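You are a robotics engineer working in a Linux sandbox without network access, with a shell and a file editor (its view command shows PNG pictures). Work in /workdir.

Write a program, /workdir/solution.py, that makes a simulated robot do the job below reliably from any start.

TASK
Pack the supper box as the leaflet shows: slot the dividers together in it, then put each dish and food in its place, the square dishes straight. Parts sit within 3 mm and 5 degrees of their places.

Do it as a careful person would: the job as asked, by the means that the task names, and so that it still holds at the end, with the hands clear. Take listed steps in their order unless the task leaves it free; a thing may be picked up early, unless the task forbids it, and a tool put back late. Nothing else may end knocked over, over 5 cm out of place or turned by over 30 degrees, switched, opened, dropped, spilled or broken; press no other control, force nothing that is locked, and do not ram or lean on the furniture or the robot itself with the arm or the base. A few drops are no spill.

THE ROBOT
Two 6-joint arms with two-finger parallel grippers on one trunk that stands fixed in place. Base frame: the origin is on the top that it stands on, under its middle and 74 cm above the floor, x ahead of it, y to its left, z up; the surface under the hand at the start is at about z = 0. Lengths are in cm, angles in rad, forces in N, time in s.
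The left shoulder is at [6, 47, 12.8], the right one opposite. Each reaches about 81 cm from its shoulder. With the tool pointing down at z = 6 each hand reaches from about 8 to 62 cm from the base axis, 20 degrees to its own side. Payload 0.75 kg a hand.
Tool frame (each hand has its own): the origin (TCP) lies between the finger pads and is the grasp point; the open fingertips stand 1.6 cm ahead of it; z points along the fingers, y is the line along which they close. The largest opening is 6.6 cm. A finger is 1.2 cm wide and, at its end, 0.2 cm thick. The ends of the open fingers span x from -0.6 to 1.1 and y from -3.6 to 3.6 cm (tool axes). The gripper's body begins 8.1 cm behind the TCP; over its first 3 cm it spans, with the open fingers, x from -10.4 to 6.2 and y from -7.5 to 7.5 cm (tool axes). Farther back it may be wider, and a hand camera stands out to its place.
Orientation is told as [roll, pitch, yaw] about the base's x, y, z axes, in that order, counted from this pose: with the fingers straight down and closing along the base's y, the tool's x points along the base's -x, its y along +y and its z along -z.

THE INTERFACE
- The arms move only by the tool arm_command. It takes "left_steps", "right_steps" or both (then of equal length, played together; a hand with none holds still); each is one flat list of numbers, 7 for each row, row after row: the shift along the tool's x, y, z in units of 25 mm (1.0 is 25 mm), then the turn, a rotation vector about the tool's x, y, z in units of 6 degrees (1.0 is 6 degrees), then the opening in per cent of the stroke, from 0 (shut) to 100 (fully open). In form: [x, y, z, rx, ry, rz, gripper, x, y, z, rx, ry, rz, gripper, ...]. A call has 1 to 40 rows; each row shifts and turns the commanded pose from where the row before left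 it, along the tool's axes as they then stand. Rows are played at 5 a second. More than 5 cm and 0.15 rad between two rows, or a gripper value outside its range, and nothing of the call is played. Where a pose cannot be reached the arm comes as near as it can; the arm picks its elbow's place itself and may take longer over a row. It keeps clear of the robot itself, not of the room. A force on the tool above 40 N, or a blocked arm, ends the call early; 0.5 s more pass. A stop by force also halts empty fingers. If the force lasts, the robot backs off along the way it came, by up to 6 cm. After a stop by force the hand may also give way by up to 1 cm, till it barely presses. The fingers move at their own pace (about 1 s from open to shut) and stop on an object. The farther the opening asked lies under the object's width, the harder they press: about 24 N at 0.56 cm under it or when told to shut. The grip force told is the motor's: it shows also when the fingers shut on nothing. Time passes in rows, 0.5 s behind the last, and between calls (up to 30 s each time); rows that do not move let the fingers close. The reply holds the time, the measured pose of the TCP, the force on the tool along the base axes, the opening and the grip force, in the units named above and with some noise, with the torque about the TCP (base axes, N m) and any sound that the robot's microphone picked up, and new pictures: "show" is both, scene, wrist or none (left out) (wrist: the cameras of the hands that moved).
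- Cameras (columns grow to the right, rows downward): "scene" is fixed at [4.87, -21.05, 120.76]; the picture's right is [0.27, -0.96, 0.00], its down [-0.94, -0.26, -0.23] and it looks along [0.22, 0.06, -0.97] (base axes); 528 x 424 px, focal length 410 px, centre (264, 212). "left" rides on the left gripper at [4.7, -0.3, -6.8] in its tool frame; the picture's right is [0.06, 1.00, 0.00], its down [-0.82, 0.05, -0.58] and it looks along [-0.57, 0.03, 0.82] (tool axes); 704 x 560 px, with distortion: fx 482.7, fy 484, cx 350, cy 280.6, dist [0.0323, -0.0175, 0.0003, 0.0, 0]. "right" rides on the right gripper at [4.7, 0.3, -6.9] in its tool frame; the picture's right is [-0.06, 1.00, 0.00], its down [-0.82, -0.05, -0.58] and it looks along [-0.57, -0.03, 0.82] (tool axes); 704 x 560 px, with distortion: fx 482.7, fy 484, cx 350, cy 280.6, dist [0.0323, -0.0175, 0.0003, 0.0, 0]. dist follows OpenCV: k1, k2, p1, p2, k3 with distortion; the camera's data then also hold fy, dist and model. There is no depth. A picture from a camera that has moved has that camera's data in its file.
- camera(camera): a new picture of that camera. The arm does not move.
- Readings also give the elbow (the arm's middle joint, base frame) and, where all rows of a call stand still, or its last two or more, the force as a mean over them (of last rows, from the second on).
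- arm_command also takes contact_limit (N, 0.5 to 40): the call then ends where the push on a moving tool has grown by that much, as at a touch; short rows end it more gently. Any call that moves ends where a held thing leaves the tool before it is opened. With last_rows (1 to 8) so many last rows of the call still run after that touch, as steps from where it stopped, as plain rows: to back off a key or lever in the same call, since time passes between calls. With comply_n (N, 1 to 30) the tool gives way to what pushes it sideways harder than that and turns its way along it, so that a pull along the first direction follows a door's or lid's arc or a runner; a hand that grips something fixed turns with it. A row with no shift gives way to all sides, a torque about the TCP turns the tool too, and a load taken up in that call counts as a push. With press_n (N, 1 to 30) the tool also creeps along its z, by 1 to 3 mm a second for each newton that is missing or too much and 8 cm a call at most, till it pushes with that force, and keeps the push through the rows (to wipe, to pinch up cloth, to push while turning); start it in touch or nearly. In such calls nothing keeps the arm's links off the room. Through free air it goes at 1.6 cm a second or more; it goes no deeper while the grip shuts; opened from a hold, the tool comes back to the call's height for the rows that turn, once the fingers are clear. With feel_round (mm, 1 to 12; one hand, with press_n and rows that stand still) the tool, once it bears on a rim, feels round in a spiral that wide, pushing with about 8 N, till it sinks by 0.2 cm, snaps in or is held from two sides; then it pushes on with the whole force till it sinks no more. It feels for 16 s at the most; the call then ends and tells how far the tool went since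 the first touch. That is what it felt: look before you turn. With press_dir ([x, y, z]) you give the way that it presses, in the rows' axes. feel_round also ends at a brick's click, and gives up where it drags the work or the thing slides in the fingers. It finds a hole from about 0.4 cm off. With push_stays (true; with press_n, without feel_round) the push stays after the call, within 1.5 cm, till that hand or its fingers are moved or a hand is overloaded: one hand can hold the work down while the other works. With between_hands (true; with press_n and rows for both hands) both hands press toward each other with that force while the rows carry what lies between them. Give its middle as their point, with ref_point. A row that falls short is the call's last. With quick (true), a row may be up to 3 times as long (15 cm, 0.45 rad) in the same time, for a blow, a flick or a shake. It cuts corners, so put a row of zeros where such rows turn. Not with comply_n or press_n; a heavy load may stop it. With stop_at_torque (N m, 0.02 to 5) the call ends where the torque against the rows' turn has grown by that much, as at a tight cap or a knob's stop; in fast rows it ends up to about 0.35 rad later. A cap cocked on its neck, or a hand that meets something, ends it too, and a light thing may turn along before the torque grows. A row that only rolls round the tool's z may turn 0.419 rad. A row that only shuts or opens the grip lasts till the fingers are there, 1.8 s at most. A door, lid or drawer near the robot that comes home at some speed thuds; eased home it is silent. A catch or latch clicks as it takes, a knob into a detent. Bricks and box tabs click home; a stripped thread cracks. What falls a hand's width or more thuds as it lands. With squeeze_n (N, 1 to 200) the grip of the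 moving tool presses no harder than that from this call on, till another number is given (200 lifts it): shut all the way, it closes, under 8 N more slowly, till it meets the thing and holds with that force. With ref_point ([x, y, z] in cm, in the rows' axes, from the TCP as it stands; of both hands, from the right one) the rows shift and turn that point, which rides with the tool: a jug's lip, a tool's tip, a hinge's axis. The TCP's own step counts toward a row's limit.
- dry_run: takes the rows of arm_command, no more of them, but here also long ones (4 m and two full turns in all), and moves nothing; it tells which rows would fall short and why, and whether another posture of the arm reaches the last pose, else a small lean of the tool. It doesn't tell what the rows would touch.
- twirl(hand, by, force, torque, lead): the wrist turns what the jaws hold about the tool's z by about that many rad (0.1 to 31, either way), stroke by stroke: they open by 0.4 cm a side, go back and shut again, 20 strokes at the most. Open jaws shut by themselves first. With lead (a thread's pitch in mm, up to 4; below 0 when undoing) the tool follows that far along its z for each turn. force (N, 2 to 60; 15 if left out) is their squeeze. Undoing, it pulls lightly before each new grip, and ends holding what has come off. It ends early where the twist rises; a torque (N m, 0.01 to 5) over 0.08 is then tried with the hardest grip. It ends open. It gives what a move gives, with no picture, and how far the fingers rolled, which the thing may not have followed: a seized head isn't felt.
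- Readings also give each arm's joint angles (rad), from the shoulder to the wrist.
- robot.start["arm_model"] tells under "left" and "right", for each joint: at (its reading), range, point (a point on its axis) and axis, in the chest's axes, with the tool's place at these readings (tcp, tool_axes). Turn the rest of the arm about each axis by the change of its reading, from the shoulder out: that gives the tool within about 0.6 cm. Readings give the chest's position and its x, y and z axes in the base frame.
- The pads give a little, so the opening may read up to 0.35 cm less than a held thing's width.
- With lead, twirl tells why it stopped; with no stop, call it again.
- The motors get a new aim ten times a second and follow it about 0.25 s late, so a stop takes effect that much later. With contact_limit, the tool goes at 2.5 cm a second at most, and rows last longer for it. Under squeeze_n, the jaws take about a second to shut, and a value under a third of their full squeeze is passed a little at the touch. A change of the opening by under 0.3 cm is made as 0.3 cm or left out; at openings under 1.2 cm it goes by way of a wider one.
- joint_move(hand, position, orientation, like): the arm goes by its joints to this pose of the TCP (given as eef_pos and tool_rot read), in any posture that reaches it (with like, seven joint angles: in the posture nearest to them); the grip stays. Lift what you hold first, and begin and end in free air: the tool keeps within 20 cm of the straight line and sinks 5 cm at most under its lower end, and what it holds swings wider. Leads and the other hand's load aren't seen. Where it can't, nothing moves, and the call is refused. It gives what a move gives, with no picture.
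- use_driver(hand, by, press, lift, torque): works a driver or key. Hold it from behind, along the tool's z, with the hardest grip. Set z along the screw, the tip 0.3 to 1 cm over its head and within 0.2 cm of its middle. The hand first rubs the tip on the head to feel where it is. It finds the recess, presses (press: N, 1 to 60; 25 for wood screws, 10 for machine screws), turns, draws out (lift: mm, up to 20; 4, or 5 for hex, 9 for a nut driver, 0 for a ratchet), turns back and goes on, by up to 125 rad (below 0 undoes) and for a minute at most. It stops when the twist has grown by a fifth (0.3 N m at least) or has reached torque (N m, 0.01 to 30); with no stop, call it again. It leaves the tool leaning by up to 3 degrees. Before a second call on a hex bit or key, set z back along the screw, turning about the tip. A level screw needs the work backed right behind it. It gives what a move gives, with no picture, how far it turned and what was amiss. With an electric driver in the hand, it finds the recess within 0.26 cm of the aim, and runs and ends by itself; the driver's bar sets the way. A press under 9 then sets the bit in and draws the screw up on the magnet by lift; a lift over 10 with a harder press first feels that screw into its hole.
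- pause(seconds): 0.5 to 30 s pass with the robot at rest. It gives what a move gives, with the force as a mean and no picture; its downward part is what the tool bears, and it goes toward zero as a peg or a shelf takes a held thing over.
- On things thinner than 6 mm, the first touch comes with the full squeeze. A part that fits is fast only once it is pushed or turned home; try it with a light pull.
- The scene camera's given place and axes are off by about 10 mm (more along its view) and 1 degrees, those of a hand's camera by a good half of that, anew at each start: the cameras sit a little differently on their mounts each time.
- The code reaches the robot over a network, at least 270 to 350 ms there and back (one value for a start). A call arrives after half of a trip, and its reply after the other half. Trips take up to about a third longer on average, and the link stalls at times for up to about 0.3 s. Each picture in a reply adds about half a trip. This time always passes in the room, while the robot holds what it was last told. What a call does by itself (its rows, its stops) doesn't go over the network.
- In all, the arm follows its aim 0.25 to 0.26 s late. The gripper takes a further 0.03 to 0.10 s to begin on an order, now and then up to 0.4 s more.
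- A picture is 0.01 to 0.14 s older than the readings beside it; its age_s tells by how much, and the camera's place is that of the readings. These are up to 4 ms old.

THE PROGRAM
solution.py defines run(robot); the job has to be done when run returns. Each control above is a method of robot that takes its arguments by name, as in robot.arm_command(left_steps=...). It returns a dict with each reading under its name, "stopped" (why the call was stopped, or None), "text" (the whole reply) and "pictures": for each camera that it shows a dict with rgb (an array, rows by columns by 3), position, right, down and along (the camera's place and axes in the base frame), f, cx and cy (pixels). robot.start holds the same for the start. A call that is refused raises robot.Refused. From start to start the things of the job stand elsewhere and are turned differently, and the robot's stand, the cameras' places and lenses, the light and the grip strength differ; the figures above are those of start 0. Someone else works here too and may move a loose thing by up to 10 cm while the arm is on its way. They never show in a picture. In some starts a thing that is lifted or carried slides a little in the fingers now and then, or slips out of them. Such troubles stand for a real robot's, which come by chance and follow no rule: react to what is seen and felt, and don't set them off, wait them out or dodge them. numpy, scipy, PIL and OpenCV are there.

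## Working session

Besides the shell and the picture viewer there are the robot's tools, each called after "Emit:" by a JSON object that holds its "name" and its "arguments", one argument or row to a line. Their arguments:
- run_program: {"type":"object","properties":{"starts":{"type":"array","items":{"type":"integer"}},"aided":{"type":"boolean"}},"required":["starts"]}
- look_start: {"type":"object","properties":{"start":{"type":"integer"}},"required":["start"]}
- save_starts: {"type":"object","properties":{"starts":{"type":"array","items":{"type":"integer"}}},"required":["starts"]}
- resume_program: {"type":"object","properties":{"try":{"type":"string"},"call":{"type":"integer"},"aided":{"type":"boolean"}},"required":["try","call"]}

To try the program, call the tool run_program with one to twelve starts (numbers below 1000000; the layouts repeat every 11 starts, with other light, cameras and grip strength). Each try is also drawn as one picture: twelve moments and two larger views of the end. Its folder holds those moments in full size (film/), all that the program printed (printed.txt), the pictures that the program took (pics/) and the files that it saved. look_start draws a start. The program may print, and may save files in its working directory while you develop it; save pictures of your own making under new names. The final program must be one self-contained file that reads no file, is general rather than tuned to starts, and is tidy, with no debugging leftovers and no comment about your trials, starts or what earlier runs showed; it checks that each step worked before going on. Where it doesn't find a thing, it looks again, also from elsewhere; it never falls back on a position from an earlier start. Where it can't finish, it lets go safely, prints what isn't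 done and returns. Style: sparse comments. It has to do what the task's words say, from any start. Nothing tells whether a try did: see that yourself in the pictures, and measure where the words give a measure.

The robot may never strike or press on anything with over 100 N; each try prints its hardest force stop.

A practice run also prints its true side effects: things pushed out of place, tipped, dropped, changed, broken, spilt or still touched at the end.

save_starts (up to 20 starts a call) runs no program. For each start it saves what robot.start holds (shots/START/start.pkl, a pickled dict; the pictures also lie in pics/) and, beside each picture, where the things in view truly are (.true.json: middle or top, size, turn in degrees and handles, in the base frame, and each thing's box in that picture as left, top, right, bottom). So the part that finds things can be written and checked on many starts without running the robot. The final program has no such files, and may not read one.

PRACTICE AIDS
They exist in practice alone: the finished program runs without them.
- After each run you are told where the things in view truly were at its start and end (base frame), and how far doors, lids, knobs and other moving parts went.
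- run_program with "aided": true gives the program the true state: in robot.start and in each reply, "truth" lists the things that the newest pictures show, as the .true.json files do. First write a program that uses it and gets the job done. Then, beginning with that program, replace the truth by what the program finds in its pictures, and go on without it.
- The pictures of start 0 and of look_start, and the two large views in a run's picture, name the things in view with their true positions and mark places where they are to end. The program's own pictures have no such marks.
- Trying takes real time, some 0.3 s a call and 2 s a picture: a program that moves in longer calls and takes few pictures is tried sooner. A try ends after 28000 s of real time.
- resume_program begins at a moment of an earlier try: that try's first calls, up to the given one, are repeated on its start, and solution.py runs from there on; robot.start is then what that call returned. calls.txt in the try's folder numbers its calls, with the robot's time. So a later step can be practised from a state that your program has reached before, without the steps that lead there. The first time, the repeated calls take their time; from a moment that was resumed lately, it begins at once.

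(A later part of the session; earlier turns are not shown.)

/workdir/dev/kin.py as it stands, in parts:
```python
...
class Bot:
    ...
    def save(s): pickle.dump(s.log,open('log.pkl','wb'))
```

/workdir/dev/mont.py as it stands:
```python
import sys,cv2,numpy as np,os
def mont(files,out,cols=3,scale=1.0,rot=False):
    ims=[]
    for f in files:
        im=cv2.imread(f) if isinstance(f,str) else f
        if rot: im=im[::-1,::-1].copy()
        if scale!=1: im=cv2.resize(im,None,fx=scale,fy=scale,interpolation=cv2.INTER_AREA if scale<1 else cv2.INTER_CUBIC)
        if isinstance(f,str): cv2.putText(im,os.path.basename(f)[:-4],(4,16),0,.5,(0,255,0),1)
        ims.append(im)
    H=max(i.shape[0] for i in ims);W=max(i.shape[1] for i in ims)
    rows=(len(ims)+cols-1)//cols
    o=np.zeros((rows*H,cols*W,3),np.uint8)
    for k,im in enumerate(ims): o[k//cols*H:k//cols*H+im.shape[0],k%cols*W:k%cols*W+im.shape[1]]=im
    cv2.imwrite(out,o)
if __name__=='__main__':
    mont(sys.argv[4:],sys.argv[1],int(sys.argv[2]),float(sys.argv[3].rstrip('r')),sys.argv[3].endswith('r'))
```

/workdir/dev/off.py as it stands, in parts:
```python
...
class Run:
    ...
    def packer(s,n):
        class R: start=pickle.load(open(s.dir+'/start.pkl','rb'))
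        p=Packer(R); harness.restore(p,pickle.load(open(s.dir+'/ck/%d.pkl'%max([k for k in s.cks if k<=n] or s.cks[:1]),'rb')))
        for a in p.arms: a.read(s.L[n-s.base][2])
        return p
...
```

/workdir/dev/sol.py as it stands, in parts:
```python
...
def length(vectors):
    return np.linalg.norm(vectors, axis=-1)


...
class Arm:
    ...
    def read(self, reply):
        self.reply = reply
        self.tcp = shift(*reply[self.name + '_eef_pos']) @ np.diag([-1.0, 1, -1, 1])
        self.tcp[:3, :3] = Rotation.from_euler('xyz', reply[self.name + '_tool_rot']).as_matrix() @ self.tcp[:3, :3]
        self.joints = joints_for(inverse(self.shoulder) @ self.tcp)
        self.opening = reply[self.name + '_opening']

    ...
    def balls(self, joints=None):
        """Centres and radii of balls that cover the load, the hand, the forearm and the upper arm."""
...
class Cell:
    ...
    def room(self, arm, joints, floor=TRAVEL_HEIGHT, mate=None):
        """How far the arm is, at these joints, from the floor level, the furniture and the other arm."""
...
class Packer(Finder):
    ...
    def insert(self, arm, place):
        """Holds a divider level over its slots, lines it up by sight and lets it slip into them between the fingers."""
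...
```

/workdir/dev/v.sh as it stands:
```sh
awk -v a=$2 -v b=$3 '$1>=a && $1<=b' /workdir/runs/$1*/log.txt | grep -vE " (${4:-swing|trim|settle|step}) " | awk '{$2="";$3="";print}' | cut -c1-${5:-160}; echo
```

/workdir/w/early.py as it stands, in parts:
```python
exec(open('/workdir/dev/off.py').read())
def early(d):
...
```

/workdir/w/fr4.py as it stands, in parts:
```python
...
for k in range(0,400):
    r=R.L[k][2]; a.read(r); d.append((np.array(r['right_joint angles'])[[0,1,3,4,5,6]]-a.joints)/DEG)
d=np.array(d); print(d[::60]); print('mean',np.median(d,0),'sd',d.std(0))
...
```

```bash
cd /workdir; sh dev/v.sh 055_start89 440 520 "trim|step" 200; cat > /tmp/a.py <<'E'
exec(open('/workdir/dev/off.py').read())
R=Run('055_start89')
for n in range(490,500):
    m,k,r=R.L[n-R.base]
    print(n,m,{a:(len(b)//7 if 'steps' in a else b) for a,b in k.items()}, r['stopped'])
    print('   ',r['text'][:420].replace('\n',' | '))
    print('   ', r['right_joint angles'] if 'right_joint angles' in r else [k for k in r])
E
python3 /tmp/a.py
```

```text
440   ends before [[-8.87 0.04 0.87] [ 8.93 -0. 0.75]]
443   anchor 0.95 98 [-0.12 0.06 0.04] [ 0.37 -0.01 -0.05]
445   anchor 0.98 140 [-0.02 -0.06 0. ] [-0.03 -0.04 -0.19]
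447   anchor 0.97 202 [ 0.05 -0.02 0.05] [-0.16 -0.15 0.09]
449   anchor 0.98 210 [ 0.02 -0.01 0.03] [-0.17 -0.16 -0. ]
451   anchor 0.95 137 [-0.01 0.01 0.1 ] [ 0.07 -0.06 0.01]
451   watch short divider 0.93 2 5 <42.45 6.13 5.77 y-179.0 t2.2> [[-0.16 -0.01 -0.37] [-0.18 0. 0.35]] TRUE d[0.11 0.03 0.03] y0.1 t2
451   ends after [[-9.03 -0. -0.54] [ 8.75 -0.02 0.09]] [ True False]
454   over 6.93 right 45.00 <4.60 9.30 4.40 y-90.0 t135.0>
457   swing right [-0.13 -0.97 0.38 0.33 -0.25 -0.09] [0.07 0.97 0.45 0.1 0.1 0.05]
458   anchor 0.96 53 [ 0.13 -0.03 -0.12] [ 0.02 0.18 -0.22]
459   settle right 0 [0.2 0.11 0.04]
460   settle right 1 [0.13 0.1 0.03]
462   press 6 [-0.21 0.02 -0.2 ] -1.30 0.60 3.10
463   press 10 [-0.24 0.04 -0.24] -1.70 -2.10 3.30
464   press 10 [-0.61 -0.01 -1.04] -0.50 1.30 1.90
465   press 10 [-0.58 -0.2 -2.19] -0.10 1.10 0.50
467   deliver short divider left 0.97 0.33
470   swing left [-0.2 -0.84 0.53 -0.03 -0.43 -0.23] [0.07 0.96 0.45 0.1 0.1 0.05]
473   anchor 0.95 59 [-0.02 0.79 0.04] [0.02 0.08 1.47]
475   anchor 0.97 148 [ 1.26 0.77 -0.01] [-0.03 -0.18 1.82]
480   find_box 0.91 [1.3 0.77 0. 0. 0. 0.03]
480   PRINT Packing the short divider: the box was not where it had been.
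481   deliver short divider left 0.94 0.33
484   swing left [-0.18 -0.75 0.42 -0.04 -0.37 -0.13] [0.07 0.81 0.32 0.1 0.03 0.05]
487   anchor 0.97 140 [-0.07 0.12 0.02] [0.06 0.12 0.11]
490   anchor 0.93 203 [-0.03 0.01 0.01] [-0.1 -0.11 0.34]
492   anchor 0.96 140 [ 0.04 -0.04 0.03] [-0.15 -0.15 0.22]
492   watch short divider 0.88 2 3 <40.57 7.45 9.65 y-177.9 t2.4> [[ 0.03 -0.09 -0.24] [ 0.03 -0.2 0.26]] TRUE d[0.08 0.07 0.05] y-0.5 t3
493   settle left 0 [0.03 0.01 0.19]
495   PRINT Looking round: the right arm was stopped (out of reach).
496   PRINT Looking round: the right arm was stopped (out of reach).
497   PRINT Looking round: the right arm was stopped (out of reach).
498   PRINT Looking round: the right arm was stopped (out of reach).
499   PRINT Looking round: the right arm was stopped (out of reach).
500   PRINT Looking round: the right arm was stopped (out of reach).
501   PRINT Looking round: the right arm was stopped (out of reach).
502   PRINT Looking round: the right arm was stopped (out of reach).
503   PRINT Looking round: the right arm was stopped (out of reach).
504   PRINT Looking round: the right arm was stopped (out of reach).
505   PRINT Looking round: the right arm was stopped (out of reach).
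506   PRINT Looking round: the right arm was stopped (out of reach).
507   PRINT Looking round: the right arm was stopped (out of reach).
508   PRINT Looking round: the right arm was stopped (out of reach).
508   ABORT

490 arm_command {'right_steps': 1, 'show': 'wrist'} None
    time_s: 1186.0 | left_eef_pos: [40.15, 7.6, 10.86] | left_tool_rot: [-0.01, -0.3, 0.014] | left_ft_force: [1.8, -1.6, 0.2] | left_mean force: [0.94, -1.03, -0.22] | left_wrist_torque: [-0.02, 0.03, 0.0] | left_opening: 0.53 | left_grip_force: 27.3 | left_joint angles: [0.948, 0.48, 0.0, 1.316, -0.26, 1.175, 1.04] | left_elbow: [17.2, 31.5, 36.72] | right_eef_pos: [25.58, -1.06, 18.74] | right_tool_rot: [1.155, 0.469, -1.223] | right_ft_forc
    [1.471, 0.164, 0.0, 1.95, -1.546, 0.843, -2.225]
491 arm_command {'right_steps': 38} None
    time_s: 1195.1 | left_eef_pos: [40.14, 7.62, 10.92] | left_tool_rot: [-0.01, -0.302, 0.014] | left_ft_force: [-0.2, 0.0, -0.2] | left_wrist_torque: [-0.02, -0.02, 0.0] | left_opening: 0.53 | left_grip_force: 26.9 | left_joint angles: [0.948, 0.478, 0.0, 1.318, -0.26, 1.175, 1.04] | left_elbow: [17.2, 31.5, 36.72] | right_eef_pos: [27.76, 6.08, 17.27] | right_tool_rot: [0.276, -0.677, -0.368] | right_ft_force: [-0.8, -6.1, -1.1] | right_wris
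    [1.408, 0.658, 0.0, 0.934, -0.712, 1.41, 1.747]
492 arm_command {'right_steps': 1, 'show': 'wrist'} None
    time_s: 1196.2 | left_eef_pos: [40.14, 7.62, 10.92] | left_tool_rot: [-0.01, -0.302, 0.014] | left_ft_force: [-0.2, -1.8, -0.3] | left_mean force: [0.46, -0.74, -0.4] | left_wrist_torque: [-0.03, 0.02, 0.03] | left_opening: 0.53 | left_grip_force: 26.9 | left_joint angles: [0.948, 0.478, 0.0, 1.318, -0.26, 1.175, 1.04] | left_elbow: [17.09, 31.51, 36.69] | right_eef_pos: [27.77, 6.1, 17.28] | right_tool_rot: [0.278, -0.676, -0.37] | right_f
    [1.408, 0.658, 0.0, 0.934, -0.712, 1.412, 1.747]
493 arm_command {'left_steps': 11} None
    time_s: 1199.6 | left_eef_pos: [40.93, 7.48, 8.03] | left_tool_rot: [0.023, -0.335, 0.012] | left_ft_force: [-0.1, -0.6, 1.7] | left_wrist_torque: [0.08, 0.07, 0.06] | left_opening: 0.53 | left_grip_force: 27.3 | left_joint angles: [0.953, 0.532, 0.0, 1.333, -0.319, 1.119, 1.087] | left_elbow: [17.8, 30.4, 35.6] | right_eef_pos: [27.78, 6.12, 17.29] | right_tool_rot: [0.277, -0.675, -0.372] | right_ft_force: [0.1, -4.9, -0.2] | right_wrist_
    [1.408, 0.66, 0.0, 0.93, -0.712, 1.412, 1.747]
494 arm_command {'left_steps': 2} None
    time_s: 1200.9 | left_eef_pos: [40.91, 7.5, 8.07] | left_tool_rot: [0.025, -0.333, 0.012] | left_ft_force: [-1.7, 2.4, -0.9] | left_wrist_torque: [-0.05, -0.1, -0.04] | left_opening: 0.53 | left_grip_force: 27.1 | left_joint angles: [0.955, 0.532, 0.0, 1.332, -0.319, 1.124, 1.086] | left_elbow: [17.8, 30.4, 35.6] | right_eef_pos: [27.79, 6.12, 17.29] | right_tool_rot: [0.277, -0.675, -0.372] | right_ft_force: [-0.6, -3.3, -1.2] | right_wris
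    [1.408, 0.66, 0.0, 0.93, -0.712, 1.412, 1.747]
495 arm_command {'right_steps': 15} None
    time_s: 1202.3 | left_eef_pos: [40.93, 7.52, 8.09] | left_tool_rot: [0.025, -0.333, 0.012] | left_ft_force: [-0.8, 1.4, -1.0] | left_wrist_torque: [-0.08, -0.05, -0.02] | left_opening: 0.53 | left_grip_force: 26.7 | left_joint angles: [0.955, 0.532, 0.0, 1.33, -0.319, 1.126, 1.086] | left_elbow: [17.8, 30.4, 35.6] | right_eef_pos: [27.75, 6.11, 17.26] | right_tool_rot: [0.276, -0.673, -0.372] | right_ft_force: [0.1, -0.6, -1.5] | right_wris
    [1.408, 0.66, 0.0, 0.93, -0.709, 1.414, 1.747]
496 arm_command {'right_steps': 23} None
    time_s: 1203.3 | left_eef_pos: [40.93, 7.52, 8.1] | left_tool_rot: [0.025, -0.333, 0.012] | left_ft_force: [0.1, 1.7, -0.4] | left_wrist_torque: [0.0, -0.06, -0.06] | left_opening: 0.53 | left_grip_force: 26.7 | left_joint angles: [0.955, 0.532, 0.0, 1.33, -0.319, 1.126, 1.086] | left_elbow: [17.8, 30.4, 35.6] | right_eef_pos: [27.75, 6.11, 17.3] | right_tool_rot: [0.276, -0.673, -0.372] | right_ft_force: [0.7, -0.4, -1.7] | right_wrist_tor
    [1.408, 0.66, 0.0, 0.929, -0.709, 1.414, 1.747]
497 arm_command {'right_steps': 16} None
    time_s: 1204.5 | left_eef_pos: [40.93, 7.51, 8.12] | left_tool_rot: [0.025, -0.334, 0.014] | left_ft_force: [-0.1, 1.9, -0.9] | left_wrist_torque: [-0.04, -0.04, 0.04] | left_opening: 0.53 | left_grip_force: 27.3 | left_joint angles: [0.955, 0.532, 0.0, 1.33, -0.318, 1.126, 1.086] | left_elbow: [17.8, 30.4, 35.6] | right_eef_pos: [27.74, 6.11, 17.33] | right_tool_rot: [0.277, -0.673, -0.372] | right_ft_force: [0.2, -0.5, -1.8] | right_wrist
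    [1.408, 0.66, 0.0, 0.929, -0.709, 1.414, 1.747]
498 arm_command {'right_steps': 17} None
    time_s: 1205.6 | left_eef_pos: [40.94, 7.5, 8.13] | left_tool_rot: [0.023, -0.334, 0.014] | left_ft_force: [-1.4, 0.5, -0.5] | left_wrist_torque: [0.02, 0.01, -0.02] | left_opening: 0.53 | left_grip_force: 27.1 | left_joint angles: [0.955, 0.532, 0.0, 1.33, -0.318, 1.126, 1.086] | left_elbow: [17.8, 30.4, 35.6] | right_eef_pos: [27.74, 6.11, 17.37] | right_tool_rot: [0.277, -0.672, -0.374] | right_ft_force: [1.2, 0.3, -1.0] | right_wrist_to
    [1.408, 0.658, 0.0, 0.929, -0.709, 1.414, 1.747]
499 arm_command {'right_steps': 14} None
    time_s: 1207.0 | left_eef_pos: [40.93, 7.48, 8.15] | left_tool_rot: [0.023, -0.335, 0.014] | left_ft_force: [-0.5, 0.6, -1.0] | left_wrist_torque: [-0.05, -0.04, 0.03] | left_opening: 0.53 | left_grip_force: 27.3 | left_joint angles: [0.955, 0.532, 0.0, 1.328, -0.318, 1.126, 1.086] | left_elbow: [17.8, 30.4, 35.6] | right_eef_pos: [27.75, 6.11, 17.43] | right_tool_rot: [0.279, -0.672, -0.374] | right_ft_force: [-0.6, 0.1, -0.1] | right_wris
    [1.408, 0.658, 0.0, 0.929, -0.709, 1.414, 1.747]
```

```bash
cd /workdir; cat > /tmp/a.py <<'E'
exec(open('/workdir/dev/off.py').read())
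R=Run('055_start89')
for n in (495,496,508):
    m,k,r=R.L[n-R.base]
    print(n, [l for l in r['text'].split('\n') if not l.startswith(('left_','right_','chest'))])
p=R.packer(494)
l,r=p.arms
print(r.joints, l.joints, p.room(r,r.joints), p.room(l,l.joints))
c,rad=r.balls(); o,s=l.balls()
d=length(c[:,None]-o[None])-rad[:,None]-s
i,j=np.unravel_index(d.argmin(),d.shape); print(d.min(),i,len(c),j,len(o),c[i],o[j])
R=Run('055_start97')
for n in range(698,706):
    m,k,r=R.L[n-R.base]
    print(n, {a:(len(b)//7 if 'steps' in a else b) for a,b in k.items()},[l for l in r['text'].split('\n') if not l.startswith(('left_','right_','chest'))], r['left_joint angles'],r['right_joint angles'])
E
python3 /tmp/a.py; sh dev/v.sh 055_start97 690 712 "trim|step" 200
```

```text
495 ['time_s: 1202.3', 'right hand out of reach, approached as far as the arm can: row 1 (row 1: the arm would meet the other arm; short by 0.4 cm and 0.0 rad)', "right joints allow a turn about the tool's z of: [0.0, -0.698]"]
496 ['time_s: 1203.3', 'right hand out of reach, approached as far as the arm can: row 1 (row 1: the arm would meet the other arm; short by 1.4 cm and 0.035 rad)', "right joints allow a turn about the tool's z of: [0.0, -0.698]"]
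508 ['time_s: 1217.6', 'right hand out of reach, approached as far as the arm can: row 1 (row 1: the arm would meet the other arm; short by 1.5 cm and 0.035 rad)', "right joints allow a turn about the tool's z of: [0.0, -0.698]"]
[ 1.41  0.66  0.93 -0.71  1.41  1.75] [-0.95  0.53  1.33  0.32  1.13 -1.09] -0.5181818629362169 -2.2201464478218345
1.4818181370637848 60 84 115 124 [21.81 11.61 26.87] [28.94 15.17 30.04]
698 {'right_steps': 7} ['time_s: 1664.6', "right joints allow a turn about the tool's z of: [3.142, -2.967]"] [-0.01, -0.586, 0.0, 2.03, 0.016, 1.442, -0.007] [0.855, 1.009, 0.0, 0.574, -0.089, 1.41, -0.075]
699 {'right_steps': 5} ['time_s: 1666.5', "right joints allow a turn about the tool's z of: [3.142, -2.967]"] [-0.01, -0.586, 0.0, 2.03, 0.016, 1.442, -0.007] [0.855, 1.007, 0.0, 0.602, -0.089, 1.386, -0.073]
700 {'right_steps': 1} ['time_s: 1667.5', "right joints allow a turn about the tool's z of: [3.142, -2.967]"] [-0.01, -0.586, 0.0, 2.03, 0.016, 1.442, -0.007] [0.855, 1.007, 0.0, 0.604, -0.087, 1.381, -0.073]
701 {'right_steps': 1} ['time_s: 1668.5', "right joints allow a turn about the tool's z of: [3.142, -2.967]"] [-0.01, -0.586, 0.0, 2.03, 0.016, 1.442, -0.007] [0.855, 1.005, 0.0, 0.611, -0.087, 1.375, -0.073]
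702 {'right_steps': 2, 'squeeze_n': 200} ['time_s: 1669.9', "right joints allow a turn about the tool's z of: [3.142, -2.967]"] [-0.01, -0.586, 0.0, 2.03, 0.016, 1.442, -0.007] [0.855, 1.007, 0.0, 0.606, -0.087, 1.384, -0.075]
703 {'right_steps': 12} ['time_s: 1672.9', 'right hand out of reach, approached as far as the arm can: row 11 (row 11: the arm is stretched; short by 0.6 cm and 0.0 rad)', "right joints allow a turn about the tool's z of: [3.142, -2.967]"] [-0.01, -0.586, 0.0, 2.03, 0.016, 1.442, -0.007] [0.855, 1.079, 0.0, 0.269, -0.087, 1.628, -0.08]
704 {'right_steps': 19} ['time_s: 1677.7', "right joints allow a turn about the tool's z of: [2.967, -2.967]"] [-0.01, -0.586, 0.0, 2.03, 0.016, 1.442, -0.007] [-0.033, -0.62, 0.0, 2.07, 0.019, 1.407, -0.031]
705 {'right_steps': 13} ['time_s: 1681.2', "right joints allow a turn about the tool's z of: [2.967, -2.967]"] [-0.01, -0.586, 0.0, 2.03, 0.016, 1.442, -0.007] [0.513, 0.051, 0.0, 2.14, 1.353, 0.782, 0.049]
691   swing right [ 0.02 -2.23 2.73 -0.37 -1.56 -0.06] [0.07 0.92 0.44 0.1 0.1 0.05]
692   gauge bean sweet 0.89 <47.82 -2.01 8.78 y-40.1 t5.8> [-0.02 0.01 -0.09] [ 6.15 -0.19 0.58] TRUE d[-0.06 -0.06 -0.18] y0.0 t1
692   anchor 0.54 46 [-0.07 -0.04 0.11] [-0.18 -0.05 -0.08]
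694   settle right 0 [0.05 0.31 0.89]
695   settle right 1 [0.06 0.31 0.53]
696   settle right 2 [0.01 0.1 0.14]
697   settle right 3 [0.17 0.07 0.41]
698   settle right 4 [0.04 0.1 0.5 ]
699   settle right 5 [0.06 0.02 0.24]
701   put [-0.05 0.1 0.01 0.01 0. 0. ]
703   PRINT Packing the bean sweet: the right arm was stopped (out of reach).
709   anchor 0.76 181 [ 0.08 -0.07 0.06] [-0.04 0.22 -0.26]
709   anchor 0.78 259 [-0. 0.07 -0.01] [-0.05 0.07 -0.15]
709   examine bean sweet 0.97 <47.34 -1.59 2.29 y-33.4 t0.4> TRUE d[-0.04 0.05 -0.09] y0.0 t0
709   miss bean sweet [-0.11 -0.06 0.14] [-0.02 -0.44 -7.37] 2
709   miss soy pot [ -2.83 -29.9 -0.58] [-0.44 0.02 -4.43] 0
709   choose soy pot inf 0.35 right 15.31 [ 0.05 -0.05 -0.44] 3.75
712   swing right [ 0.26 -0.84 -0.17 -0.82 0.31 0.19] [0.07 0.11 0.03 0.02 0.04 0.05]
```

```bash
cd /workdir; sh dev/v.sh 055_start90 525 660 "swing|trim|settle|step|anchor" 190; ls runs/055_start90*/ov | sed -n '1,400p' | awk -F_ '$1>=540 && $1<=610' | tr '\n' ' '
```

```text
525   put [-0.03 -0.09 0.01 -0. -0. 0. ]
531   examine white dish 0.80 <15.60 3.87 0.94 y87.4 t0.2> TRUE d[-0.04 0.18 -0.04] y0.3 t0
531   miss white dish [12.69 11.74 -0.55] [ 0.14 -0.21 -0.34] 0
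531   choose white dish 4.48 2.06 right 0.25 [0. 0. 0.3] 5.60
537   take white dish 0.78 1.00 <15.70 3.94 1.01 y87.3 t0.5> [ 0.07 -0.09 0.07 -0. -0. -0. ] TRUE d[-0.11 0.28 -0.11] y0.4 t0
541   gripped 5.61 5.60 [ 0.02 0.05 0.25 -0. -0. -0. ]
542   deliver white dish right 4.67 -0.03
542   vantage [ 0. -9.] 16 0
546   gauge white dish 0.67 <27.06 -18.65 9.22 y-2.3 t1.7> [-0.01 -0.03 0.05] [ 0.41 0.28 -0.18] TRUE d[-0.04 -0.05 -0.02] y0.0 t1
552   put [ 0.01 0.08 0.21 0. -0. -0. ]
558   examine white dish 0.92 <26.78 -8.92 1.54 y-2.4 t0.4> TRUE d[ 0.01 -0.08 -0.04] y0.2 t0
558   miss white dish [-0.06 0.34 0.05] [ 0.42 -0.03 -0.17] 1
558   choose white dish 11.13 4.99 right 0.42 [0. 0. 0.3] 5.60
564   take white dish 0.64 1.00 <26.90 -9.01 1.66 y-2.8 t0.2> [-0.18 0.33 -0.43 -0. -0. -0.01] TRUE d[-0.02 0. -0.16] y0.6 t0
567   gripped 5.59 5.60 [-0.03 0.16 -0.04 -0.01 -0. -0. ]
568   PRINT Packing the white dish: the right arm was stopped (stopped in row 4 (right hand): the held thing left the tool; the commanded pose is now the measured one).
570   deliver white dish right 1.89 0.12
570   vantage [-3. -3.] 10 1
574   gauge white dish 0.45 <23.94 -12.05 9.40 y-92.6 t3.2> [0.19 0.12 0.09] [ 1.97 -0.24 -0.56] TRUE d[-3.27 2.79 -7.9 ] y0.3 t0
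578   put [-0.04 0.05 0.1 -0. 0. -0. ]
584   examine white dish 0.19 <30.27 -11.87 3.71 y68.6 t83.5> TRUE d[3.56 9.83 9.69] y2.2 t8
592   examine white dish 0.23 <48.40 -2.46 0.92 y12.3 t179.8> TRUE d[-16.68 11.3 7.38] y32.5 t31
606   examine white dish 0.19 <16.60 -13.16 2.18 y57.8 t179.6> TRUE d[-5.24 1.35 11.12] y27.9 t8
610   examine white dish 0.23 <41.28 -26.18 0.90 y90.9 t179.8> TRUE d[-21.86 -4.04 10.1 ] y-24.2 t47
632   examine white dish 0.15 <41.66 -49.82 0.87 y45.7 t179.6> TRUE d[7.72 9.96 8.13] y-18.0 t21
636   examine white dish 0.12 <4.19 -19.44 2.11 y78.6 t0.9> TRUE d[-4.08 4.94 8.19] y-18.8 t35
640   examine white dish 0.21 <15.34 -65.85 2.86 y96.1 t90.5> TRUE d[-3.86 10.27 5.74] y10.6 t53
644   examine white dish 0.52 <28.62 -44.14 0.91 y66.2 t179.9> TRUE d[ 9.74 16.86 8.79] y-9.5 t24
648   examine white dish 0.31 <27.33 -32.80 0.92 y82.1 t179.9> TRUE d[-23.81 -3.06 9.68] y-9.3 t50
656   examine white dish 0.37 <15.48 -66.50 2.07 y-3.1 t179.1> TRUE d[-4.29 -0.14 6.53] y8.8 t26

546_gauge.jpg 558_examine.jpg 564_take.jpg 574_gauge.jpg 584_examine.jpg 592_examine.jpg 606_examine.jpg 610_examine.jpg 
```

```bash
cd /workdir; sh dev/v.sh 055_start88 85 150 "swing|trim|settle|step|anchor" 190;  ls runs/055_start88*/ov | awk -F_ '$1>=85 && $1<=150' | tr '\n' ' '
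```

```text
88   examine soy pot 0.74 <35.13 -44.88 3.64 y0.3 t0.4> TRUE d[-0.14 0. 0.06] y0.0 t0
92   examine rice cake 0.84 <20.57 -57.95 1.94 y-8.8 t0.1> TRUE d[-0.17 0.01 -0.04] y0.0 t0
99   examine long divider 0.97 <43.09 18.35 2.38 y-98.6 t0.4> TRUE d[ 0.02 -0.04 0.02] y-0.3 t0
99   miss long divider [-28.55 18.25 -0.02] [ 0.36 -0.14 -31.72] 0
99   choose long divider 2.72 8.99 left 40.04 [0.45 0. 0.16] 0.60
104   take long divider 0.20 0.72 <43.08 18.36 2.38 y-97.0 t0.7> [-0. -0.01 -0.01 0. 0. 0.03] TRUE d[ 0.02 -0.03 0.02] y-1.9 t0
104   PRINT Packing the long divider: the long divider was not where it had been.
111   examine long divider 0.95 <43.06 18.32 2.36 y-98.5 t0.3> TRUE d[-0.01 -0.02 0.04] y-0.3 t0
111   miss long divider [-28.54 18.21 -0.04] [ 0.24 -0.18 -31.67] 0
111   choose long divider 2.89 9.03 left 40.10 [0.45 0. 0.16] 0.60
116   take long divider 0.10 0.61 <43.09 18.32 2.35 y-96.7 t0.6> [ 0. 0.03 -0.01 0.01 0. 0.03] TRUE d[-0.02 -0.05 0.05] y-2.2 t0
116   PRINT Packing the long divider: the long divider was not where it had been.
123   examine long divider 0.98 <43.05 18.35 2.31 y-98.6 t0.1> TRUE d[ 0.01 -0.01 0.09] y-0.3 t0
123   miss long divider [-28.56 18.22 -0.09] [ 0.12 -0.05 -31.74] 0
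123   choose long divider 3.09 9.25 left 40.01 [0.45 0. 0.16] 0.60
128   take long divider 0.20 0.77 <43.09 18.35 2.30 y-97.3 t0.7> [-0. 0.04 -0.01 0.01 0.01 0.02] TRUE d[ 0.01 -0.04 0.1 ] y-1.6 t0
128   PRINT Packing the long divider: the long divider was not where it had been.
135   examine long divider 0.96 <43.06 18.29 2.34 y-98.6 t0.3> TRUE d[-0.05 -0.02 0.06] y-0.3 t0
135   miss long divider [-28.5 18.2 -0.06] [ 0.3 -0.19 -31.71] 0
135   choose long divider 3.01 9.06 left 40.10 [0.45 0. 0.16] 0.60
140   take long divider 0.35 0.93 <43.09 18.29 2.33 y-97.3 t1.0> [-0. 0.03 -0.01 0.01 0.01 0.02] TRUE d[-0.05 -0.05 0.07] y-1.5 t0
140   PRINT Packing the long divider: the long divider was not where it had been.
147   examine long divider 0.95 <43.08 18.35 2.34 y-98.6 t0.2> TRUE d[ 0.02 -0.04 0.06] y-0.3 t0
147   miss long divider [-28.55 18.25 -0.06] [ 0.21 -0.14 -31.74] 0
147   choose long divider 2.91 9.30 left 40.07 [0.45 0. 0.16] 0.60

088_examine.jpg 092_examine.jpg 099_examine.jpg 104_take.jpg 111_examine.jpg 116_take.jpg 123_examine.jpg 128_take.jpg 135_examine.jpg 140_take.jpg 147_examine.jpg 
```

```bash
cd /workdir; cat > /tmp/a.py <<'E'
exec(open('/workdir/dev/off.py').read())
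R=Run('055_start90')
for n in list(range(564,596))+[606,610,632,644,660,700]:
    m,k,r=R.L[n-R.base]
    T=[t for t in r.get('truth') or [] if 'white' in t['name']]
    print(n, {a:(len(b)//7 if 'steps' in a else b) for a,b in k.items()}, r['right_eef_pos'], r['right_opening'], r['right_grip_force'], r['stopped'], [(t.get('middle') or t.get('top'), t.get('turn'),t.get('tilt')) for t in T] if r['pictures'] else '')
print(T)
E
python3 /tmp/a.py; python3 - <<'E'
import sys; sys.path.insert(0,'/workdir/dev')
from PIL import Image
import glob
d=glob.glob('/workdir/runs/055_start90*')[0]
ims=[Image.open(d+'/ov/'+f) for f in ('564_take.jpg','574_gauge.jpg','584_examine.jpg')]
print([i.size for i in ims])
W=max(ims[0].width+ims[1].width,ims[2].width); o=Image.new('RGB',(W,ims[0].height+ims[2].height)); o.paste(ims[0],(0,0)); o.paste(ims[1],(ims[0].width,0)); o.paste(ims[2],(0,ims[0].height)); o.save('/tmp/m.png')
E
```

```text
564 {'right_steps': 1, 'show': 'wrist'} [26.92, -9.85, 5.27] 6.1 0.0 None [(None, None, 0)]
565 {'right_steps': 6} [26.93, -9.68, 5.46] 6.1 0.0 None 
566 {'right_steps': 4} [27.06, -9.75, 3.88] 6.12 0.1 None 
567 {'right_steps': 2, 'squeeze_n': 10} [26.88, -9.69, 3.84] 5.59 8.2 None 
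568 {'right_steps': 11} [26.99, -9.59, 5.53] 4.42 0.0 stopped in row 4 (right hand): the held thing left the tool; the commanded pose is now the measured one 
569 {'right_steps': 2, 'squeeze_n': 10} [27.02, -9.6, 5.55] 2.62 0.1 None 
570 {'right_steps': 5} [27.03, -9.34, 10.74] 0.0 3.3 None 
571 {'right_steps': 13} [24.4, -12.59, 10.8] 0.0 3.3 None 
572 {'right_steps': 7} [24.18, -11.61, 11.08] 0.0 2.8 None 
573 {'right_steps': 7} [24.43, -12.94, 11.25] 0.0 4.0 None 
574 {'right_steps': 1, 'show': 'wrist'} [24.43, -12.96, 11.25] 0.0 2.6 None [(None, None, 0)]
575 {'right_steps': 12} [27.33, -10.16, 7.89] 0.0 3.4 None 
576 {'right_steps': 11} [27.4, -10.06, 3.69] 0.0 3.1 None 
577 {'right_steps': 6} [27.41, -10.21, 3.73] 0.0 3.4 None 
578 {'right_steps': 1} [27.46, -10.12, 3.47] 0.0 3.9 None 
579 {'right_steps': 2, 'squeeze_n': 200} [27.46, -10.12, 3.37] 4.23 0.1 None 
580 {'right_steps': 9} [27.52, -10.13, 8.77] 4.23 0.0 None 
581 {'right_steps': 5} [28.55, -11.73, 12.58] 4.23 0.2 None 
582 {'right_steps': 1, 'show': 'wrist'} [28.48, -11.61, 12.69] 4.23 0.1 None [(None, None, 26)]
583 {'right_steps': 5} [23.22, -5.7, 15.08] 4.23 0.0 None 
584 {'right_steps': 1, 'show': 'wrist'} [23.31, -5.69, 15.13] 4.23 0.1 None [(None, None, 8)]
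585 {'right_steps': 7} [23.09, -17.33, 32.53] 4.26 0.0 None 
586 {'right_steps': 1, 'show': 'wrist'} [22.98, -17.36, 32.61] 4.26 0.0 None [(None, None, 34)]
587 {'right_steps': 13} [47.34, -23.7, 21.84] 4.26 0.1 None 
588 {'right_steps': 1, 'show': 'wrist'} [47.39, -23.69, 21.79] 4.26 0.1 None [(None, None, 65)]
589 {'right_steps': 7} [41.54, -4.42, 10.91] 4.26 0.0 None 
590 {'right_steps': 1, 'show': 'wrist'} [41.72, -4.46, 10.88] 4.26 0.0 None [(None, None, 43)]
591 {'right_steps': 13} [29.16, 3.94, 10.14] 4.26 0.0 None 
592 {'right_steps': 1, 'show': 'wrist'} [29.26, 3.95, 10.19] 4.26 0.1 None [(None, None, 31)]
593 {'right_steps': 21} [29.87, -47.16, 25.61] 4.28 0.0 None 
594 {'left_steps': 13} [29.78, -47.14, 25.55] 4.28 0.1 None 
595 {'left_steps': 1, 'show': 'wrist'} [29.76, -47.14, 25.53] 4.28 0.1 None [(None, None, 17)]
606 {'right_steps': 1, 'show': 'wrist'} [13.47, -17.69, 14.98] 4.3 0.0 None [(None, None, 8)]
610 {'right_steps': 1, 'show': 'wrist'} [43.78, -49.26, 12.25] 4.37 0.0 None [(None, None, 47)]
632 {'right_steps': 1, 'show': 'wrist'} [39.96, -37.93, 11.25] 4.39 0.0 None [(None, None, 21)]
644 {'right_steps': 1, 'show': 'wrist'} [17.05, -28.67, 11.99] 4.42 0.1 None [(None, None, 24)]
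660 {'left_steps': 40} [29.87, -47.27, 25.79] 4.44 0.0 None 
700 {'right_steps': 16} [52.94, -58.57, 9.43] 4.51 0.0 None 
[{'name': 'square white dish', 'centre': [54.4, -57.6, 8.8], 'size': [5.7, 5.7, 1.8], 'yaw': -58.0, 'tilt': 61, 'foot_top_z': [4.9, 12.8]}]
[(704, 560), (704, 560), (1408, 560)]
```

View /tmp/m.png

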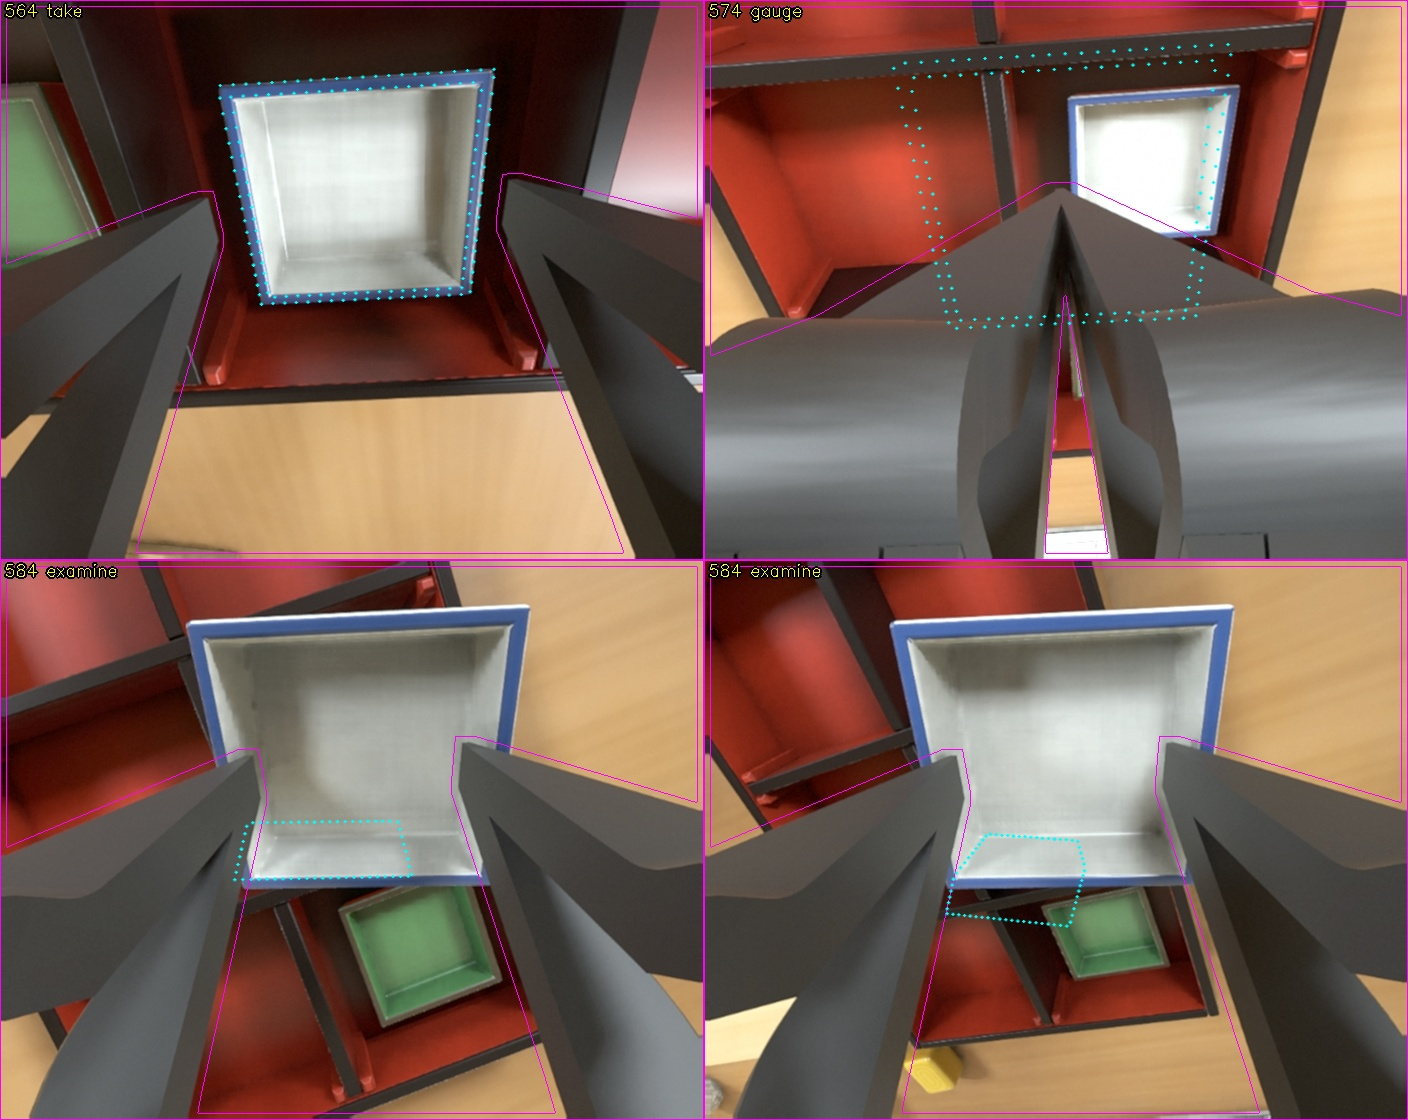

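```bash
cd /workdir; cat src/30_view.py; cat dev/ed.py; cat dev/full.py
```

```text
# ---------------------------------------------------------------- pictures

BRIGHTER, LESS_RED, REDDER = np.full(3, 1 / 3), np.array([-1.0, 1, 0]), np.array([0.7, 0, 0])
MAP_CELL = 0.5
MAP = np.dstack(np.meshgrid(np.arange(-3, 73, MAP_CELL), np.arange(-74, 54, MAP_CELL), [0]))


@functools.lru_cache(60)
def tint(view, colour):
    """How well each pixel fits a range of hue, saturation, value and chroma, from 0 to 1."""
    smooth = cv2.GaussianBlur(view.rgb * np.float32(view.arm.gain), (0, 0), 1.2)
    hue, saturation, value = cv2.split(cv2.cvtColor(smooth, cv2.COLOR_RGB2HSV))
    fit, channels = 1, ((hue + 60) % 360 - 60, saturation, value, saturation * value)
    for channel, (low, high), soft in zip(channels, colour, (3, 0.08, 0.2, 0.12)):
        fit = fit * np.clip(0.5 + np.minimum(channel - low, high - channel) / soft, 0, 1)
    return fit


def project(lens, points):
    return points[..., :2] / np.maximum(points[..., 2:], 0.3) * lens.diagonal()[:2] + lens[:2, 2]


def sample(image, pixels):
    if not pixels.size:
        return np.zeros(pixels.shape[:2] + image.shape[2:])
    pixels = pixels.astype(np.float32)
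    return cv2.remap(image, pixels[..., 0], pixels[..., 1], cv2.INTER_LINEAR, borderMode=cv2.BORDER_REPLICATE)


def fill(mask, pixels, value=1):
    cv2.fillConvexPoly(mask, cv2.convexHull(np.clip(np.round(pixels), -9999, 9999).astype(np.int32)), value)


def draw_fingers(mask, lens, tool, opening):
    """Marks the fingers of a gripper whose tool frame is given in the camera's frame."""
    for side, depths in itertools.product((1, -1), ((0, 5.2), (5.2, 7.2))):
        fill(mask, project(lens, moved(tool, finger_points(opening, [side], depths))))


def finger_mask(arm, opening, margin):
    mask = np.zeros(arm.size[::-1], np.uint8)
    draw_fingers(mask, arm.lens, inverse(arm.mount), opening)
    mask[[0, -1]] = mask[:, [0, -1]] = 1
    return cv2.dilate(mask, np.ones((2 * margin + 1,) * 2, np.uint8))


def marked(mask, pixels):
    column, row = np.moveaxis(np.clip(pixels, 0, np.array(mask.shape[::-1]) - 1).astype(int), -1, 0)
    return mask[row, column] > 0


def view_weight(rays):
    """Higher for rays to a camera that is near and overhead."""
    return 40 * np.maximum(rays[..., 2], 0) / (rays ** 2).sum(-1) * np.minimum(40 / length(rays), 1)


def peak(values):
    """Where each row is highest, between its samples, and how high."""
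    rows, best = np.arange(len(values)), values[:, 1:-1].argmax(1) + 1
    before, top, after = (values[rows, best + k] for k in (-1, 0, 1))
    return best + np.clip((before - after) / np.minimum(2 * (before - 2 * top + after), -1e-9), -0.5, 0.5), top


def strokes(segments, spacing):
    """Points and directions along segments (start, end, colour weights of the edge)."""
    points, tangents, weights = [], [], []
    for start, end, weight in segments:
        run = np.subtract(end, start)
        count = int(length(run) / spacing) + 1
        points.append(start + (np.arange(count)[:, None] + 0.5) / count * run)
        tangents.append(np.tile(unit(run), (count, 1)))
        weights.append(np.tile(weight, (count, 1)))
    return np.vstack(points), np.vstack(tangents), np.vstack(weights)


@dataclass
class Matches:
    """Points of a model and the edges found for them in a picture."""
    lens: np.ndarray
    points: np.ndarray
    pixels: np.ndarray
    normals: np.ndarray
    sought: int

    def misses(self, pose):
        return ((project(self.lens, moved(pose, self.points)) - self.pixels) * self.normals).sum(1)


class View:
    """An undistorted picture of a hand camera."""

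    def __init__(self, arm, rgb):
        self.arm, self.joints, self.opening, self.lens = arm, arm.joints, arm.opening, arm.lens
        self.rgb = cv2.remap(rgb, *arm.undistortion, cv2.INTER_CUBIC, borderMode=cv2.BORDER_REPLICATE)
        self.correction, self.mate = np.eye(4), None
        self.hide()

    @property
    def camera(self):
        return self.correction @ self.arm.tool(self.joints) @ self.arm.mount

    def hide(self, other=None):
        """Masks the camera's own fingers and, if the other arm is given, both arms; mate is that arm's joints."""
        self.hidden = finger_mask(self.arm, self.opening, 6)
        if other:
            back, mask = inverse(self.camera), np.zeros_like(self.hidden)
            draw_fingers(mask, self.lens, back @ other.tool(self.mate), other.opening)
            centres, radii = (np.concatenate([theirs, own[-12:]])
                              for theirs, own in zip(other.balls(self.mate), self.arm.balls(self.joints)))
            for centre, radius in zip(moved(back, centres), radii):
                if radius and centre[2] > radius:
                    fill(mask, project(self.lens, centre + corners([1.7 * radius] * 3)))
            self.hidden |= cv2.dilate(mask, np.ones((9, 9), np.uint8))

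    def cover(self, blocks):
        for pose, half in blocks:
            mask = np.zeros_like(self.hidden)
            fill(mask, self.pixels(moved(pose, corners(2 * half))))
            self.hidden |= cv2.dilate(mask, np.ones((5, 5), np.uint8))

    def pixels(self, points):
        return project(self.lens, moved(inverse(self.camera), points))

    def sees(self, points):
        return ~marked(self.hidden, self.pixels(points)) & (moved(inverse(self.camera), points)[..., 2] > 3)

    def weight(self, points):
        return view_weight(self.camera[:3, 3] - points)

    def from_above(self, image, height):
        """The image laid on a level plane, and where that plane is seen."""
        points = MAP + [0, 0, height]
        seen = self.sees(points)
        return sample(np.float32(image), self.pixels(points)) * seen, seen

    def match(self, pose, points, tangents, reach, strength, masked=True):
        """Seeks edges across the outline of a model whose pose is given in the camera's frame.

        strength rates the places on lines that run outward across it; an edge rates over 1."""
        pixels = project(self.lens, moved(pose, points))
        along = unit(project(self.lens, moved(pose, points + 0.01 * tangents)) - pixels)
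        normals = along[:, ::-1] * [1, -1]
        lines = pixels[:, None] + np.arange(-reach - 1.5, reach + 1.6, 0.5)[:, None] * normals[:, None]
        colours = np.mean([sample(self.rgb, lines + k * along[:, None]) for k in (-1.5, -0.5, 0.5, 1.5)], 0)
        rating = strength(lines, colours)
        sought = (moved(pose, points)[:, 2] > 2) & (pixels > 5).all(1) & (pixels < np.subtract(self.arm.size, 6)).all(1)
        if masked:
            rating[marked(self.hidden, lines[:, 2:-2])] = 0
            sought &= ~marked(self.hidden, pixels)
        place, top = peak(rating)
        good = sought & (top > 1)
        found = pixels + (place[:, None] / 2 - reach - 0.5) * normals
        return Matches(self.lens, points[good], found[good], normals[good], sought.sum())

    def match_segments(self, pose, segments, spacing, reach, blocks=(), masked=True):
        """Matches straight edges (start, end, the colour weights that rise across it)."""
        outline = strokes(segments, spacing)
        points, tangents, weights = (part[~blocked(blocks, inverse(pose)[None, :3, 3], outline[0])] for part in outline)

        def strength(_, colours):
            signal = ((102 * (colours / 255) ** 2.2 if reach <= 6 else colours / 8) * weights[:, None]).sum(2)
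            return signal[:, 4:] - signal[:, :-4]

        return self.match(pose, points, tangents, reach, strength, masked)


def refine(pose, spread, reaches, eyes, seek, play=0.0, frame=np.eye(4)):
    """Fits a pose to edges. eyes are (view, camera pose), spread the prior's widths along the axes of frame.

    Each camera may be off by play. Returns the pose, the share of the sought points that lie
    on an edge, and the matches."""
    spread = np.maximum(np.r_[spread, np.tile([play, play, 2 * play], len(eyes) * (play > 0))], 1e-5)
    backs, values = [inverse(camera) for _, camera in eyes], np.zeros(len(spread))
    centre = shift(*(pose - frame)[:3, 3]) @ frame
    attitude = inverse(centre) @ pose

    def seen(v):
        trial = centre @ motion(v[:6]) @ attitude
        return [shift(*v[6 + 3 * k:9 + 3 * k]) @ back @ trial for k, back in enumerate(backs)]

    def misses(v):
        return np.concatenate([m.misses(at) for m, at in zip(matches, seen(v))])

    for reach in reaches:
        matches = [seek(view, at, reach) for (view, _), at in zip(eyes, seen(values))]
        values = robust_fit(misses, values, spread, max(reach / 4, 0.8), 4)
    share = (np.abs(misses(values)) < 1.4).sum() / max(sum(m.sought for m in matches), 20)
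    return centre @ motion(values[:6]) @ attitude, share, matches


def rectangles(chart, size, rim, steps, count):
    """The level poses at which a rectangle is most filled, and its surround least, in a chart."""
    radius = int((length(np.array(size)) / 2 + rim) / MAP_CELL)
    points = np.dstack(np.meshgrid(*[np.arange(-radius, radius + 1) * MAP_CELL] * 2))
    scores = []
    for yaw in np.arange(steps) * np.pi / steps:
        beyond = (np.abs(points @ turn(Z, yaw)[:2, :2]) - np.array(size) / 2).max(2)
        inside, around = beyond < 0, (beyond > rim / 3) & (beyond < rim)
        kernel = np.float32(inside / inside.sum() - around / around.sum())
        scores.append(cv2.filter2D(np.float32(chart), -1, kernel, borderType=cv2.BORDER_CONSTANT))
    best, poses = np.max(scores, 0), []
    for _ in range(count):
        row, column = np.unravel_index(best.argmax(), best.shape)
        poses.append(flat(*MAP[row, column, :2], np.argmax([score[row, column] for score in scores]) * np.pi / steps))
        best[(np.abs(moved(inverse(poses[-1]), MAP)[..., :2]) < np.array(size) / 2 + rim).all(2)] = -9
    return poses
def sub(f,a,b):
    import glob
    f=glob.glob('/workdir/src/%s*'%f)[0]; s=open(f).read(); assert s.count(a)==1,(f,a,s.count(a)); open(f,'w').write(s.replace(a,b))

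def cut(f,a,b,new):
    import glob
    s=open(glob.glob('/workdir/src/%s*'%f)[0]).read(); i=s.index(a); j=s.index(b,i) if b else len(s); sub(f,s[i:j],new)
import sys; sys.path.insert(0,'/workdir/dev'); import harness
def run(robot): harness.go(robot,troubles=14)
```

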